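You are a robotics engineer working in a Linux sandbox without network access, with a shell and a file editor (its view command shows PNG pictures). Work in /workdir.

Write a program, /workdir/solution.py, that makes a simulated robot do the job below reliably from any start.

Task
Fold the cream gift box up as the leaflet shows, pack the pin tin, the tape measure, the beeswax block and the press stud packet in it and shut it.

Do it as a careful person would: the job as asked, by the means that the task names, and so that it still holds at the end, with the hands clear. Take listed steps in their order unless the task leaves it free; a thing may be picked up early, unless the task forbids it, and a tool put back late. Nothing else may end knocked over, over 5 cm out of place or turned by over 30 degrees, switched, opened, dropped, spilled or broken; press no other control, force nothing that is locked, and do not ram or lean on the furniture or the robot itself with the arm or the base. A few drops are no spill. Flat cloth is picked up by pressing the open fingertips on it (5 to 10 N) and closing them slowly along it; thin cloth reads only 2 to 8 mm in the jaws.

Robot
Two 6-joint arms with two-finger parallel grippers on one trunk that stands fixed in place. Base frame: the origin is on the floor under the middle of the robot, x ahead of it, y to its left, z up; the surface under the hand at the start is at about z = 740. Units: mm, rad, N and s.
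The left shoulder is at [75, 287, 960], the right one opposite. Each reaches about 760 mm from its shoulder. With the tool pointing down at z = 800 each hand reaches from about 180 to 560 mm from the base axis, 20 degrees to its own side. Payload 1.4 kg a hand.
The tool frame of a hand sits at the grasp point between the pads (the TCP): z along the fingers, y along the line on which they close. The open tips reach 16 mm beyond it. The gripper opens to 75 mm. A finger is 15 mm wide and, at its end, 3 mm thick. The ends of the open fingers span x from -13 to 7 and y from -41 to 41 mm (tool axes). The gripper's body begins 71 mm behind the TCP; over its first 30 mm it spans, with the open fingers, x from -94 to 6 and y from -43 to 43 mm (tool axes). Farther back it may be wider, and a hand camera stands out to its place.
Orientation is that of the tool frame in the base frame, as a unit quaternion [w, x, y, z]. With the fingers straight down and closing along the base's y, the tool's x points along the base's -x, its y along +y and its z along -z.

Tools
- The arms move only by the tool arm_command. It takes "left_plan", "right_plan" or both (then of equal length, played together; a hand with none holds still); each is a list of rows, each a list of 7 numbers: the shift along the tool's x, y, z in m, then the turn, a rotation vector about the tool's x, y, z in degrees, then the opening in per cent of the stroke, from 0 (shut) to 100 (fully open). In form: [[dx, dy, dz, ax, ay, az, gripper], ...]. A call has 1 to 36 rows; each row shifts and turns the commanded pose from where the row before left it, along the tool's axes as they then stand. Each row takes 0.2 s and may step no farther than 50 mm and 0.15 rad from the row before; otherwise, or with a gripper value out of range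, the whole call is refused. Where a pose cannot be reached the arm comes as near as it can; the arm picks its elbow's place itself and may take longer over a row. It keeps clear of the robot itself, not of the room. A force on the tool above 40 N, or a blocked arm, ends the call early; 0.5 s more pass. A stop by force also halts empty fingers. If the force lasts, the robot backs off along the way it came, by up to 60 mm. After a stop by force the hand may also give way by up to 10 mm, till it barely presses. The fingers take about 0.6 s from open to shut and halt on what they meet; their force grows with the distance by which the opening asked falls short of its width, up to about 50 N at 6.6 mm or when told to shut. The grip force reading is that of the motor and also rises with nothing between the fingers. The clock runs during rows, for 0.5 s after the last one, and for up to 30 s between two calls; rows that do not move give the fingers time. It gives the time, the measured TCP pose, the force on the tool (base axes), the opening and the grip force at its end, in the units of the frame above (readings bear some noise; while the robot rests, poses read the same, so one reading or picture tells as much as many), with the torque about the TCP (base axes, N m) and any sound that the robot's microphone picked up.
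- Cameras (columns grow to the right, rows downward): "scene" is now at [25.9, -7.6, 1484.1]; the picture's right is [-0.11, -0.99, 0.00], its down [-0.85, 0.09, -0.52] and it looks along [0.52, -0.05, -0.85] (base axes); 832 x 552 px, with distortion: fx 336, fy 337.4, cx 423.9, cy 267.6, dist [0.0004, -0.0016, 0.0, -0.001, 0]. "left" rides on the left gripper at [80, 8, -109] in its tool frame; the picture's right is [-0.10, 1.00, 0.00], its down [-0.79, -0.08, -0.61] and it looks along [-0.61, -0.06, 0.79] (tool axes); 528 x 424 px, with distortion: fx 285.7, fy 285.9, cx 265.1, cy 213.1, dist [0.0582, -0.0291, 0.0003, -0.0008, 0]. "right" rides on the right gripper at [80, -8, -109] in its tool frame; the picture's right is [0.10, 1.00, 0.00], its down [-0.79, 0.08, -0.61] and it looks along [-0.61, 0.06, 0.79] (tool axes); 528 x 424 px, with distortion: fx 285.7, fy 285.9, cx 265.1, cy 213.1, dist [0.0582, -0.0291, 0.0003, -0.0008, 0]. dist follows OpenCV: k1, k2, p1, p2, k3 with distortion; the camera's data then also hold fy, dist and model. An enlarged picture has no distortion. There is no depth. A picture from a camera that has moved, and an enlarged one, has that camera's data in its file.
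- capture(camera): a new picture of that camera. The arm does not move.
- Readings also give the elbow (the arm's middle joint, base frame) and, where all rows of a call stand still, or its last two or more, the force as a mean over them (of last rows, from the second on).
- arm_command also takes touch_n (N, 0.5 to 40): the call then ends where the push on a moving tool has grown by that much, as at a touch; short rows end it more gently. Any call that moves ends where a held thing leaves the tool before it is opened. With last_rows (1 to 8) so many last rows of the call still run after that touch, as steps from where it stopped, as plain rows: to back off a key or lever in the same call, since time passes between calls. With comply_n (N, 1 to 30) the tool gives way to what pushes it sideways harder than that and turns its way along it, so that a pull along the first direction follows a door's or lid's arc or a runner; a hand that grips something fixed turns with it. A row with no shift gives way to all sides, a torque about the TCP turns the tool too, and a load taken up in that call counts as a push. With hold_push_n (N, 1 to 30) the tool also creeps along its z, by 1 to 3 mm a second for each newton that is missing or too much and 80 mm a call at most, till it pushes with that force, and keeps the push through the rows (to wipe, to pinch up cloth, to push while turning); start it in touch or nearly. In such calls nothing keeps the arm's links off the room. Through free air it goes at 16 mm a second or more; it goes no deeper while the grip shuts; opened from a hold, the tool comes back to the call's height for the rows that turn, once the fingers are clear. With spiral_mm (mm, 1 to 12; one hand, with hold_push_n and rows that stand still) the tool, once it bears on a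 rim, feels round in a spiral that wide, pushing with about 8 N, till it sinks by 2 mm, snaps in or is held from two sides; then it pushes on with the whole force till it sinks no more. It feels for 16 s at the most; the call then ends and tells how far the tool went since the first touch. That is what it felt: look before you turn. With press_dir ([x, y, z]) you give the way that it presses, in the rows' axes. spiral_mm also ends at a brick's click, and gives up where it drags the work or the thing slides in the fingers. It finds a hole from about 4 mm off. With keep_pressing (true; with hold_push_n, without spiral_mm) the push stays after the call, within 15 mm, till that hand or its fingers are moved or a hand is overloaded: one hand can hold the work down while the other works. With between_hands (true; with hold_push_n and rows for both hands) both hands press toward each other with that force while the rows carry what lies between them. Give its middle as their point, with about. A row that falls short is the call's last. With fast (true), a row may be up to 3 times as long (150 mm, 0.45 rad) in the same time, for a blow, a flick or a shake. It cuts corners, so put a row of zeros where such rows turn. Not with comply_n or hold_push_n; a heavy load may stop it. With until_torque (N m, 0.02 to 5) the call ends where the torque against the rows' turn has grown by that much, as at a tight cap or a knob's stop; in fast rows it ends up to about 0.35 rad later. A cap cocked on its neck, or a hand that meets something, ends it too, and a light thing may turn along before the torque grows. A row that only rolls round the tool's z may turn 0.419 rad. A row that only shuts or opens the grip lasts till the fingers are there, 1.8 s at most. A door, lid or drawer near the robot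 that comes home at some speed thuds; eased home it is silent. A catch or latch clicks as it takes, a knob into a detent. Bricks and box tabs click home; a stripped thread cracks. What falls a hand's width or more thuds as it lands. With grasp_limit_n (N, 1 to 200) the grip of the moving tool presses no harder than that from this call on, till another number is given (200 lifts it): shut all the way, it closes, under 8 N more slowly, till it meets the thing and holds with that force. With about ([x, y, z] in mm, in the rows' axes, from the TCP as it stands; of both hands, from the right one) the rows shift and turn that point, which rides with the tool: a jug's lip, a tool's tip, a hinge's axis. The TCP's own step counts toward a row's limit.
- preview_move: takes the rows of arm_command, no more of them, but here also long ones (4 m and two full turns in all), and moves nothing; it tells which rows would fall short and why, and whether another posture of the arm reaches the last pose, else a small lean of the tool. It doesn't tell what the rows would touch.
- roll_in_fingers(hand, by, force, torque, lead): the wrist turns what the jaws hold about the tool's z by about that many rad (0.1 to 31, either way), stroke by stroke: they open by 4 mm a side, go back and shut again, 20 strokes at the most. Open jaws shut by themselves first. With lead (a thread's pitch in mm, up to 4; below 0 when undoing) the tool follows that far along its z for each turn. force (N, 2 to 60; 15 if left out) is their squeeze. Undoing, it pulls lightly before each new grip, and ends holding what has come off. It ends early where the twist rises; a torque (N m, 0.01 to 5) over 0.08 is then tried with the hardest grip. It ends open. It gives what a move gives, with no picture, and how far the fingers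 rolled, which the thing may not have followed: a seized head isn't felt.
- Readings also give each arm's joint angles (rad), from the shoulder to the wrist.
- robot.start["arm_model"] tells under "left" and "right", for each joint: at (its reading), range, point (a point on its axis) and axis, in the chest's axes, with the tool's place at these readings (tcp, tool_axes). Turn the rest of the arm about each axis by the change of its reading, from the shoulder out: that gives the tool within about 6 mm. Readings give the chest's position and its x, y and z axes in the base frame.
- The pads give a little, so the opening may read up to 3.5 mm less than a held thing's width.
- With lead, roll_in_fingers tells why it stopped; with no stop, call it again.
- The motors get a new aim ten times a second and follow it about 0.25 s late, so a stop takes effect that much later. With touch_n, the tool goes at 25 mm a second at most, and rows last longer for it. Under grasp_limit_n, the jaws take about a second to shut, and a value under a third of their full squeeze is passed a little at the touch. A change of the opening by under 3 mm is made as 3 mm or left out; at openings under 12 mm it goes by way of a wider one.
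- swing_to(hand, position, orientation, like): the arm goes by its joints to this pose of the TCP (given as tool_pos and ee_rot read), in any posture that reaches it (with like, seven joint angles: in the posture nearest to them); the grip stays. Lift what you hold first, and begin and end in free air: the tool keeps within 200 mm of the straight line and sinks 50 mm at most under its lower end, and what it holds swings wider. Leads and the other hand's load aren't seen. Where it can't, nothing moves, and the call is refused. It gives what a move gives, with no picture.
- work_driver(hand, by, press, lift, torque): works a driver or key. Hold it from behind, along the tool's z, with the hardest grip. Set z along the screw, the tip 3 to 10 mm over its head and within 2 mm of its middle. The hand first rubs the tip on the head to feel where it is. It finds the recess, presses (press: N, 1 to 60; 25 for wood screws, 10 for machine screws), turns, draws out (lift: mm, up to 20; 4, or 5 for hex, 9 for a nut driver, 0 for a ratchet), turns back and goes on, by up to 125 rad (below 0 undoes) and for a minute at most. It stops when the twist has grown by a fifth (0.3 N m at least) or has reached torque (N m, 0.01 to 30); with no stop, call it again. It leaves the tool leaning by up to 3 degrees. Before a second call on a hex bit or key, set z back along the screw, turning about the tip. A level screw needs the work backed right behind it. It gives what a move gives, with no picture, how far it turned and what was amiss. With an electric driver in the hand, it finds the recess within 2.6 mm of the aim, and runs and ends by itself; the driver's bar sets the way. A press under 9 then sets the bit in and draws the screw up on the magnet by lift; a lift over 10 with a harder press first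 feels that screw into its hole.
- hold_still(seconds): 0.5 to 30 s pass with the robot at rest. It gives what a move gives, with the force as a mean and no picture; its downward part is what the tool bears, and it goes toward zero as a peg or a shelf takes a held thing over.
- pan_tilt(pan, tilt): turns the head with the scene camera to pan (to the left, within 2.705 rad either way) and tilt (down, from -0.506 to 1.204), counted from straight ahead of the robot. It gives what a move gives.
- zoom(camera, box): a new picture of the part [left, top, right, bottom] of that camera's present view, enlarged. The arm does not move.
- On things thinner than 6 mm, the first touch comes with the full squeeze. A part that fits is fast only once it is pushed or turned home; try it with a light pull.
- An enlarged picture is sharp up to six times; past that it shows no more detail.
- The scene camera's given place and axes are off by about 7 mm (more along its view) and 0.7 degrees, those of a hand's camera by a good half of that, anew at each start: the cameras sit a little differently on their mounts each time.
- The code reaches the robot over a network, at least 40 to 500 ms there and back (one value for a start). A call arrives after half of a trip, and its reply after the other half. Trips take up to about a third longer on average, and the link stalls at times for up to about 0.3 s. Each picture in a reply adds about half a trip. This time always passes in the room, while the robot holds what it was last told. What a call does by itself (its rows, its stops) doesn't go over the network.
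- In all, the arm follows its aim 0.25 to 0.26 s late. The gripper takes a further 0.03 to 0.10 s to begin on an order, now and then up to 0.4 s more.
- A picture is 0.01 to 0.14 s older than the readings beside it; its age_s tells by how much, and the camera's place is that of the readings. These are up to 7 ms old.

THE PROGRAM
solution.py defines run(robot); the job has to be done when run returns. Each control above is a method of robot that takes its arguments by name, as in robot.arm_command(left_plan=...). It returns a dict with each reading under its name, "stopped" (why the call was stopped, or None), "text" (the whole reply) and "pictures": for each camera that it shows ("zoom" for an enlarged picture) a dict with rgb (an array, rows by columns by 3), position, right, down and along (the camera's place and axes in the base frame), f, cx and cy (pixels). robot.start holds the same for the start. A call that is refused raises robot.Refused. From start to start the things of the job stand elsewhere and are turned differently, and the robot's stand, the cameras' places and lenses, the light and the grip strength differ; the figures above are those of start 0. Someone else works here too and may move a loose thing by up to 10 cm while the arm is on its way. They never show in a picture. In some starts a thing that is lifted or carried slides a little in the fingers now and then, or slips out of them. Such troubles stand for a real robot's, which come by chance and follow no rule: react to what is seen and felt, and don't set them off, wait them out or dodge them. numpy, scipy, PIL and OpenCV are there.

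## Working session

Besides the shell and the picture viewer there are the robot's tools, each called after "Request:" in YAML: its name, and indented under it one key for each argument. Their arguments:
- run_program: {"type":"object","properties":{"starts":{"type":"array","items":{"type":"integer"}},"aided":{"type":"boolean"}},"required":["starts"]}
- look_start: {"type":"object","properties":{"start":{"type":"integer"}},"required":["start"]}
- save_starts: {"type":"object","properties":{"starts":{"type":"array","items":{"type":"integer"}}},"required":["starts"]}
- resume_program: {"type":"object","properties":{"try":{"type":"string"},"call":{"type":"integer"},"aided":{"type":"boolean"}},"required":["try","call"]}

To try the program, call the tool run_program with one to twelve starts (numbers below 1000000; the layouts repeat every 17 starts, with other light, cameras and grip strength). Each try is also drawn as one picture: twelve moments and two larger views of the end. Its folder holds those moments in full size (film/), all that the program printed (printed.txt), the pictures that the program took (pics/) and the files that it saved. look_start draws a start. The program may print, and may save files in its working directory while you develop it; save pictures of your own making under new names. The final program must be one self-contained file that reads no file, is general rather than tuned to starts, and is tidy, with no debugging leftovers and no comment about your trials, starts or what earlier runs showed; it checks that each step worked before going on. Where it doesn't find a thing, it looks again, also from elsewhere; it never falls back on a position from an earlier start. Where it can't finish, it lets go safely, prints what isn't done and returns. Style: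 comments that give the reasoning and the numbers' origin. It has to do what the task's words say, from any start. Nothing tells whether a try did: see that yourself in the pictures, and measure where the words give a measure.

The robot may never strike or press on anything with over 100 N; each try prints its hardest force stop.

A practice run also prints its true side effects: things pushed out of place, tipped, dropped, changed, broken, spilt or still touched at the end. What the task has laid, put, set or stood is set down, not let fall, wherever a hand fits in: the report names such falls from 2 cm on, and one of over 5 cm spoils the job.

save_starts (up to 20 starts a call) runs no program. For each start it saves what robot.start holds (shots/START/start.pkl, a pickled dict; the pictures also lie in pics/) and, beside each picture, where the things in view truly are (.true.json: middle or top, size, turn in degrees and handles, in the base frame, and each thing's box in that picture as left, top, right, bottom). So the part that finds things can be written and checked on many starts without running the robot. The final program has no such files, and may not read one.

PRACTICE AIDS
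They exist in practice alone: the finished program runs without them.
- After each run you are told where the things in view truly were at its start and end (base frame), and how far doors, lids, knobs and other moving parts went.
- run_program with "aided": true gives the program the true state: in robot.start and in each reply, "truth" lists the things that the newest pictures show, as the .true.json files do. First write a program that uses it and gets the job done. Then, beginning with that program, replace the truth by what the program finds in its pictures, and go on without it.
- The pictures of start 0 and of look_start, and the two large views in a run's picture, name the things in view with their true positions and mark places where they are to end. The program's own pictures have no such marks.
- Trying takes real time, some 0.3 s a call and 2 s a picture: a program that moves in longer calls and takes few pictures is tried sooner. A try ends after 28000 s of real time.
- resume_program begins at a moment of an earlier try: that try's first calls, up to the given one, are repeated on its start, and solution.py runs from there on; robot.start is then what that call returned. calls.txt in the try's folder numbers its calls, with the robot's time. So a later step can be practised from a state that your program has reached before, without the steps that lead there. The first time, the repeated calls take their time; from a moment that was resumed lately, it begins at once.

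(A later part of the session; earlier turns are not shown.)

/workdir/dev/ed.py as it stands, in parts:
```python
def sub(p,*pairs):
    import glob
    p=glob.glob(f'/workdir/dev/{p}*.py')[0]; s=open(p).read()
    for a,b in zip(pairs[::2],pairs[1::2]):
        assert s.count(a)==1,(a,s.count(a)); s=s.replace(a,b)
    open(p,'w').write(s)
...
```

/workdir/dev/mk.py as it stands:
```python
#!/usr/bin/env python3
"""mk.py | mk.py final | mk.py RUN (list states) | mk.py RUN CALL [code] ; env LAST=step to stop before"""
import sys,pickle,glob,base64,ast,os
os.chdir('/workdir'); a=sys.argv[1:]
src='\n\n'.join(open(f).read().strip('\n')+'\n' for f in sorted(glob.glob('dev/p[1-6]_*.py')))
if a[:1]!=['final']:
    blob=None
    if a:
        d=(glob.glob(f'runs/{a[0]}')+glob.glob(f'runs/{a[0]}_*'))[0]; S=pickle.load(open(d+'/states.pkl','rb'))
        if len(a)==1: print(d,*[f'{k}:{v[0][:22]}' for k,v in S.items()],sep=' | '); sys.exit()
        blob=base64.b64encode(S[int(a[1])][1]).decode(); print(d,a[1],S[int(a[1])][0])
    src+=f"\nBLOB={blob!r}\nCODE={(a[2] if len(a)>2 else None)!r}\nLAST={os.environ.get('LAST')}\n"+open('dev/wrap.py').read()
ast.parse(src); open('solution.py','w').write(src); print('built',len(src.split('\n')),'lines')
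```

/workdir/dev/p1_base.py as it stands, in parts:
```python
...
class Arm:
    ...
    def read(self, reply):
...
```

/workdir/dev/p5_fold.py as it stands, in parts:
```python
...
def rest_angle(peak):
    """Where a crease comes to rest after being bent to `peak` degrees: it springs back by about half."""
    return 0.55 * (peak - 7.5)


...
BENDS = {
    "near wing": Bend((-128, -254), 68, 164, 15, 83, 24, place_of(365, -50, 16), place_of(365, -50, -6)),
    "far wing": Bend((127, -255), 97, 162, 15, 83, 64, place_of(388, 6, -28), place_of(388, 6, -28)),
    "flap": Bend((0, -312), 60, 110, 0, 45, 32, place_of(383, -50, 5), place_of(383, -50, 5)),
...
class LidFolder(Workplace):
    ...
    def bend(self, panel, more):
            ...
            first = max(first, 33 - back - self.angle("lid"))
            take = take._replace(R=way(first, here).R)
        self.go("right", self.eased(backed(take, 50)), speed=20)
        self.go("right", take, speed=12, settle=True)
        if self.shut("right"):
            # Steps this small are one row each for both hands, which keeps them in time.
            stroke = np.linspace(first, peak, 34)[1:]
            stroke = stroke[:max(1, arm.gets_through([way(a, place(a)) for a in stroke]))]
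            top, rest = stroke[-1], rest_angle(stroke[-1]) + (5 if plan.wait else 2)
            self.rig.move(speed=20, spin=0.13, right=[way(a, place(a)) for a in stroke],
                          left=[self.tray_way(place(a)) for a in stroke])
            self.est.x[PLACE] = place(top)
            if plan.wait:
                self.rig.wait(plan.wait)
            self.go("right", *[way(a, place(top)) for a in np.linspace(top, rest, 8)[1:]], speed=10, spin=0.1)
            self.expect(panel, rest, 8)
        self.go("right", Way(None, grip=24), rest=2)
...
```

View /workdir/m1.png

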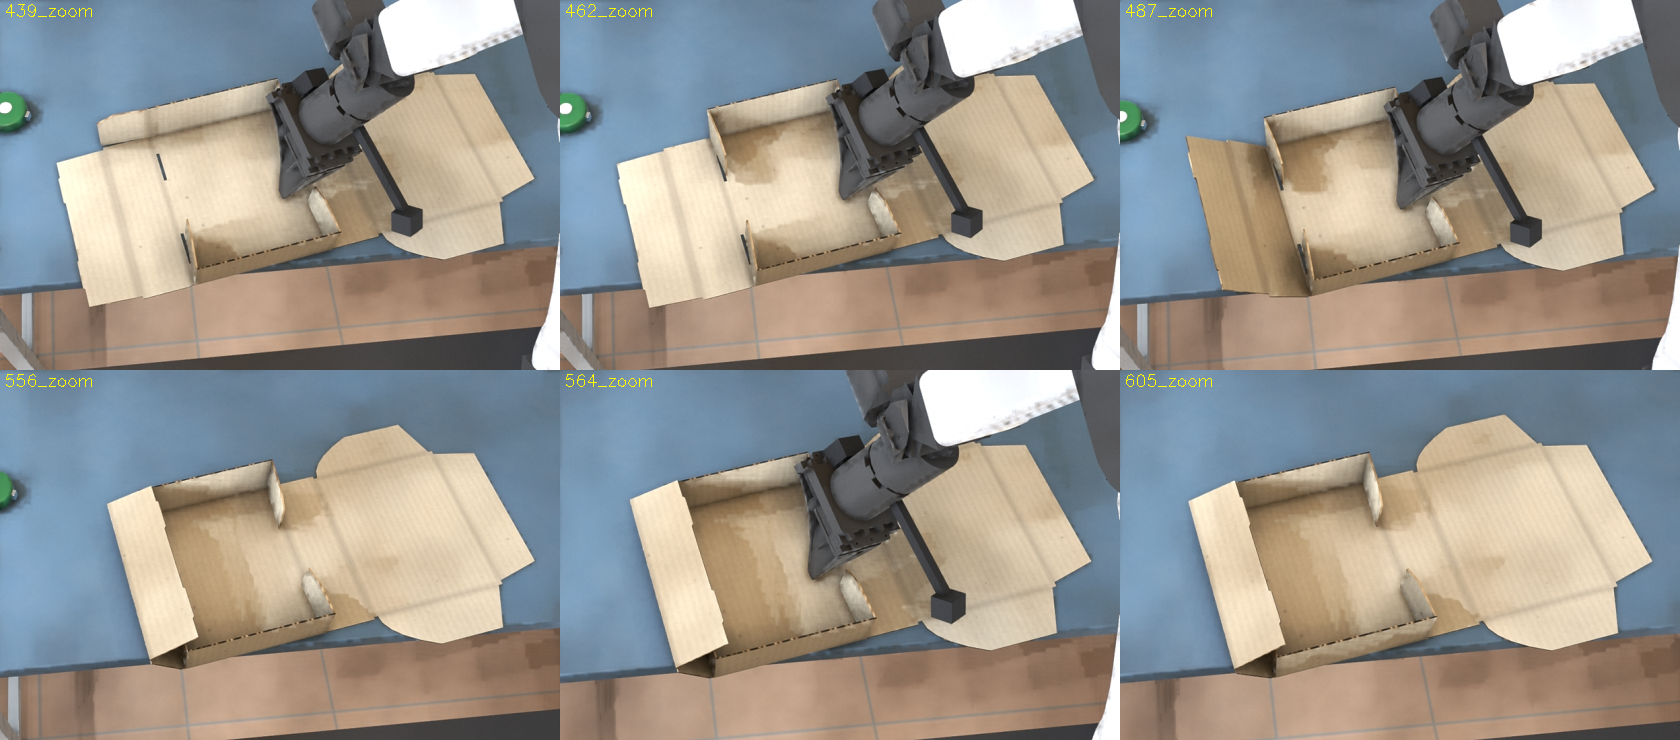

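```bash
cd /workdir; grep -n -A60 'STEP 13' runs/076_start8/log.txt | cut -c1-170 | head -64
```

```text
468:== STEP 13 roll the inner wall over and lock its tabs (call 392, cpu 35)
469--- roll_inner_wall (call 392)
470-393 796 roll_inner_wall  L[ -2 204 105] e[-2.4  0.8 -2. ] f w8.1 
471-394 799 roll_inner_wall  L[  5 185  44] e[ 5.  -3.2  4.4] f w8.1 
472-395 800 roll_inner_wall  L[  1 186  40] e[ 1.4 -1.4  0.4] f w8.1 
473-396 801 roll_inner_wall  L[  2 187  41] e[ 2.  -1.2  1.6] f w8.1 
474-397 802 roll_inner_wall  L[  2 187  40] e[ 1.6 -0.9  1. ] f w8.1 
475-398 807 roll_inner_wall  L[-1 81 92] e[-0.9 -2.5  4.5] f[-0.  -1.8 -0.3] w8.1  inner=3 rim=4 front=90
476-399 808 roll_inner_wall  L[ 3 70 93] e[ 3.2 -6.9  8. ] f[-0.  -2.1 -0.9] w23.1  inner=11 rim=12 front=91
477-400 810 roll_inner_wall  L[ 2 68 87] e[ 2.4 -8.4  9.3] f[ 0.  -2.  -1.5] w36.1  inner=14 rim=19
478-401 811 roll_inner_wall  L[ 2 66 80] e[  2.1 -10.6   8.1] f[ 0.  -2.4 -2.6] w47.2  rim=28
479-402 812 roll_inner_wall  L[ 2 64 72] e[  2.  -10.1   5.1] f[-0.  -2.3 -3.7] w50.3  rim=39
480-403 813 roll_inner_wall  L[ 2 63 64] e[ 1.6 -8.7  1.4] f[-0.  -1.8 -4.6] w50.3  inner=13 rim=50
481-404 814 roll_inner_wall  L[ 1 60 55] e[ 1.1 -6.6 -2.5] f[-0.  -1.5 -5.2] w50.3  rim=66
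482-405 815 roll_inner_wall  L[ 1 62 48] e[ 0.6  0.4 -2.8] f[-0.  -1.5 -5. ] w39.2  rim=80
483-406 816 roll_inner_wall  L[ 0 63 46] e[0.2 0.2 2.9] f[-0.  -1.5 -4.6] w36.3  rim=82 inner=19 far=89
484-407 817 roll_inner_wall  L[ 0 63 42] e[ 0.3 -0.5  3.2] f[-0.  -1.5 -4.6] w36.3  rim=85 inner=23 ffe=95 near=90
485-408 818 roll_inner_wall  L[ 0 64 38] e[ 0.2 -0.1  1. ] f[-0.  -1.5 -4.6] w33.3  rim=97 inner=20 ffe=93 nfe=94 near=91 far=91
486-409 820 roll_inner_wall  L[ 0 70 28] e[ 0.1  2.4 -0.2] f[-0.  -1.5 -7. ] w23.4  rim=103 inner=42 ffe=92 nfe=92
487-410 821 roll_inner_wall  L[ 2 70  7] e[  1.5   2.2 -11. ] f[-0.  -1.5 -8. ] w23.4  inner=57
488-411 823 roll_inner_wall  L[ 2 71  6] e[1.6 1.1 1.2] f[-0.  -1.5 -2. ] w20.3  inner=80 front=90 rim=84 ffe=90 nfe=90 stopped in row 4 (left hand): the held thing left 
489-412 824 roll_inner_wall  L[ 1 70  5] e[1.5 0.  0.1] f[-0.  -1.5 -2. ] w20.4 R[-16 -47   1] e[-1.1 -3.  -1.8] f[  0.   0. -14.] w0.0  rim=85
490-413 825 roll_inner_wall  L[ 2 72  5] e[ 2.2  0.5 -0.2] f[-0.  -1.5 -2. ] w16.0  inner=90 rim=79 stopped in row 3 (left hand): the held thing left the tool; the comman
491-414 826 roll_inner_wall  L[ 2 72  5] e[ 1.8 -0.5  0.1] f[-0.  -1.5 -2. ] w16.0 R[-16 -47   1] e[-1.4 -3.1 -1.7] f[  0.   0. -14.] w0.0 
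492-415 827 roll_inner_wall  L[ 2 73  5] e[ 2.1 -0.7  0.3] f[-0.  -1.5 -2. ] w11.3  inner=99 rim=75
493-416 829 roll_inner_wall  L[ 2 76  5] e[ 2.1  0.4 -0.4] f[-0.  -1.5 -2. ] w7.6  inner=106 rim=73 stopped in row 3 (left hand): the held thing left the tool; the comman
494-417 830 roll_inner_wall  L[ 2 75  5] e[ 2.3 -0.6  0.3] f[-0.  -1.5 -2. ] w7.6 R[-16 -47   1] e[-1.7 -2.8 -1.7] f[  0.   0. -14.] w0.0 
495-418 831 roll_inner_wall  L[ 2 76  5] e[ 2.3 -1.8  0.3] f[-0.  -1.5 -2. ] w6.0  inner=104 rim=77 far=90
496-419 832 roll_inner_wall  L[ 2 76  5] e[ 2.3 -3.7  0.3] f[-0.  -1.5 -2. ] w5.6 
497--- lock_tabs (call 419)
498-420 833 lock_tabs  L[ 3 78  5] e[-0.4  0.9 -0.6] f w5.6 
499-421 835 lock_tabs  L[ 3 78  5] e[-0.1  1.3 -0.5] f w13.6  inner=99 rim=80
500-422 836 lock_tabs  L[-1 76 14] e[-0.5 -2.3  0.2] f w13.6 
501-423 839 lock_tabs  L[-1 78 14] e[-1.4  1.1 -0.2] f w6.0  inner=99 rim=82
502-424 840 lock_tabs  L[-1 78 12] e[-1.2  0.5  0.4] f[ 0.  0. -5.] w6.0 
503-425 842 lock_tabs  L[-1 78 11] e[-1.1  0.8 -0.6] f[  0.   0. -10.] w6.0 
504-426 843 lock_tabs  L[-2 78 10] e[-1.8  0.7 -1.8] f[  0.   0. -15.] w6.0 
505-427 844 lock_tabs  L[-2 78 13] e[0.8 0.  3.6] f w6.0 
506-428 846 lock_tabs  L[-2 77 13] e[ 0.8 -0.2  3.8] f w14.0  inner=97
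507-429 847 lock_tabs  L[-1 78 14] e[-1.4 -0.4  0.2] f w14.0 
508-430 850 lock_tabs  L[-1 79 14] e[-1.5  1.4 -0.1] f w6.2  rim=83
509-431 851 lock_tabs  L[-2 78 12] e[-1.6  1.1  0.5] f[ 0.  0. -5.] w6.2 
510-432 852 lock_tabs  L[-2 79 12] e[-1.6  1.6 -0.5] f[  0.   0. -10.] w6.2 
511-433 854 lock_tabs  L[-2 79 10] e[-2.1  1.5 -2. ] f[  0.   0. -15.] w6.2  inner=92 rim=88 heard: click, click
512-434 855 lock_tabs  L[-2 78 13] e[-0.3 -1.1  3.5] f w6.2 
513-435 856 lock_tabs  L[-2 78 13] e[-0.4 -1.2  3.6] f w24.2 
514-436 858 lock_tabs  L[-1 75 90] e[-0.8 -1.   0.4] f w24.2 
515-437 861 release  R[-17 -47 110] e[-1.  -0.3 -1.3] f w0.0 
516-438 864 park  R[-136 -355  221] e[-1.8 -0.1  1.1] f w74.5 
517-439 868 park  L[ 12 492 220] e[-1.5 -1.1 -0.4] f w75.0 
518-440 868 look zoom 
519-   LOOK [ 384.5 -111.2    7.8] d[-5.5  1.8  0.8] nbe:90>90/95
520-== STEP 14 fold up the back wall with the lid (call 440, cpu 35)
521-441 872 take_tray  L[ -5  73 104] e[-4.8 -4.7  3.5] f w36.0 
522-442 872 look zoom 
523-   LOOK [ 384.5 -111.2    7.8] d[-5.5  1.8  0.8] nbe:90>90/95
524-443 874 take_tray  L[-4 71 22] e[-4.3 -6.2  4. ] f w36.0 
525-444 875 take_tray  L[ 1 76 19] e[ 1.3 -1.2  1.5] f w36.0 
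526-445 876 take_tray  L[ 1 77 21] e[ 1.1 -0.1  2.7] f w36.0 
527-446 877 take_tray  L[ 1 77 18] e[ 0.8 -0.4 -0.1] f w36.0 
528-447 881 take_tray  L[ 1 78 16] e[ 1.1  0.8 -2. ] f w6.0 
```

```bash
cd /workdir; cat dev/ed.py; cat > /tmp/e1.py <<'E'
exec(open('dev/ed.py').read())
sub('p5','68, 164, 15, 83, 24','68, 164, 30, 86, 24','97, 162, 15, 83, 64','97, 162, 30, 86, 64','rest_angle(stroke[-1]) + (5 if plan.wait else 2)','rest_angle(stroke[-1]) + (9 if plan.wait else 2)')
E
python3 /tmp/e1.py; python3 dev/mk.py; for d in runs/076_start*; do echo "$d: $(awk '/STEP 13/{exit} {print}' $d/log.txt | grep -oE ' (near|far|nfe|ffe)=[0-9]+' | awk -F= '{a[$1]=$2} END{for(k in a) printf "%s=%s",k,a[k]}')"; done
```

```text
def sub(p,*pairs):
    import glob
    p=glob.glob(f'/workdir/dev/{p}*.py')[0]; s=open(p).read()
    for a,b in zip(pairs[::2],pairs[1::2]):
        assert s.count(a)==1,(a,s.count(a)); s=s.replace(a,b)
    open(p,'w').write(s)
def between(p,a,b,new):
    import glob
    p=glob.glob(f'/workdir/dev/{p}*.py')[0]; s=open(p).read(); assert s.count(a)==1,(a,s.count(a)); i=s.index(a); k=s.index(b,i) if b else len(s)
    open(p,'w').write(s[:i]+new+s[k:])
built 2050 lines
runs/076_start0:  far=88 near=90 ffe=95 nfe=95
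runs/076_start1:  far=89 near=87 ffe=97 nfe=96
runs/076_start10:  far=84 near=92 ffe=94 nfe=97
runs/076_start13:  far=89 near=85 ffe=95 nfe=97
runs/076_start2:  far=87 near=88 ffe=94 nfe=97
runs/076_start4:  far=88 near=88 ffe=98 nfe=96
runs/076_start5:  far=83 near=88 ffe=97 nfe=97
runs/076_start6:  far=89 near=87 ffe=96 nfe=96
runs/076_start7:  near=96 ffe=1
runs/076_start8:  far=88 near=89 ffe=96 nfe=96
```

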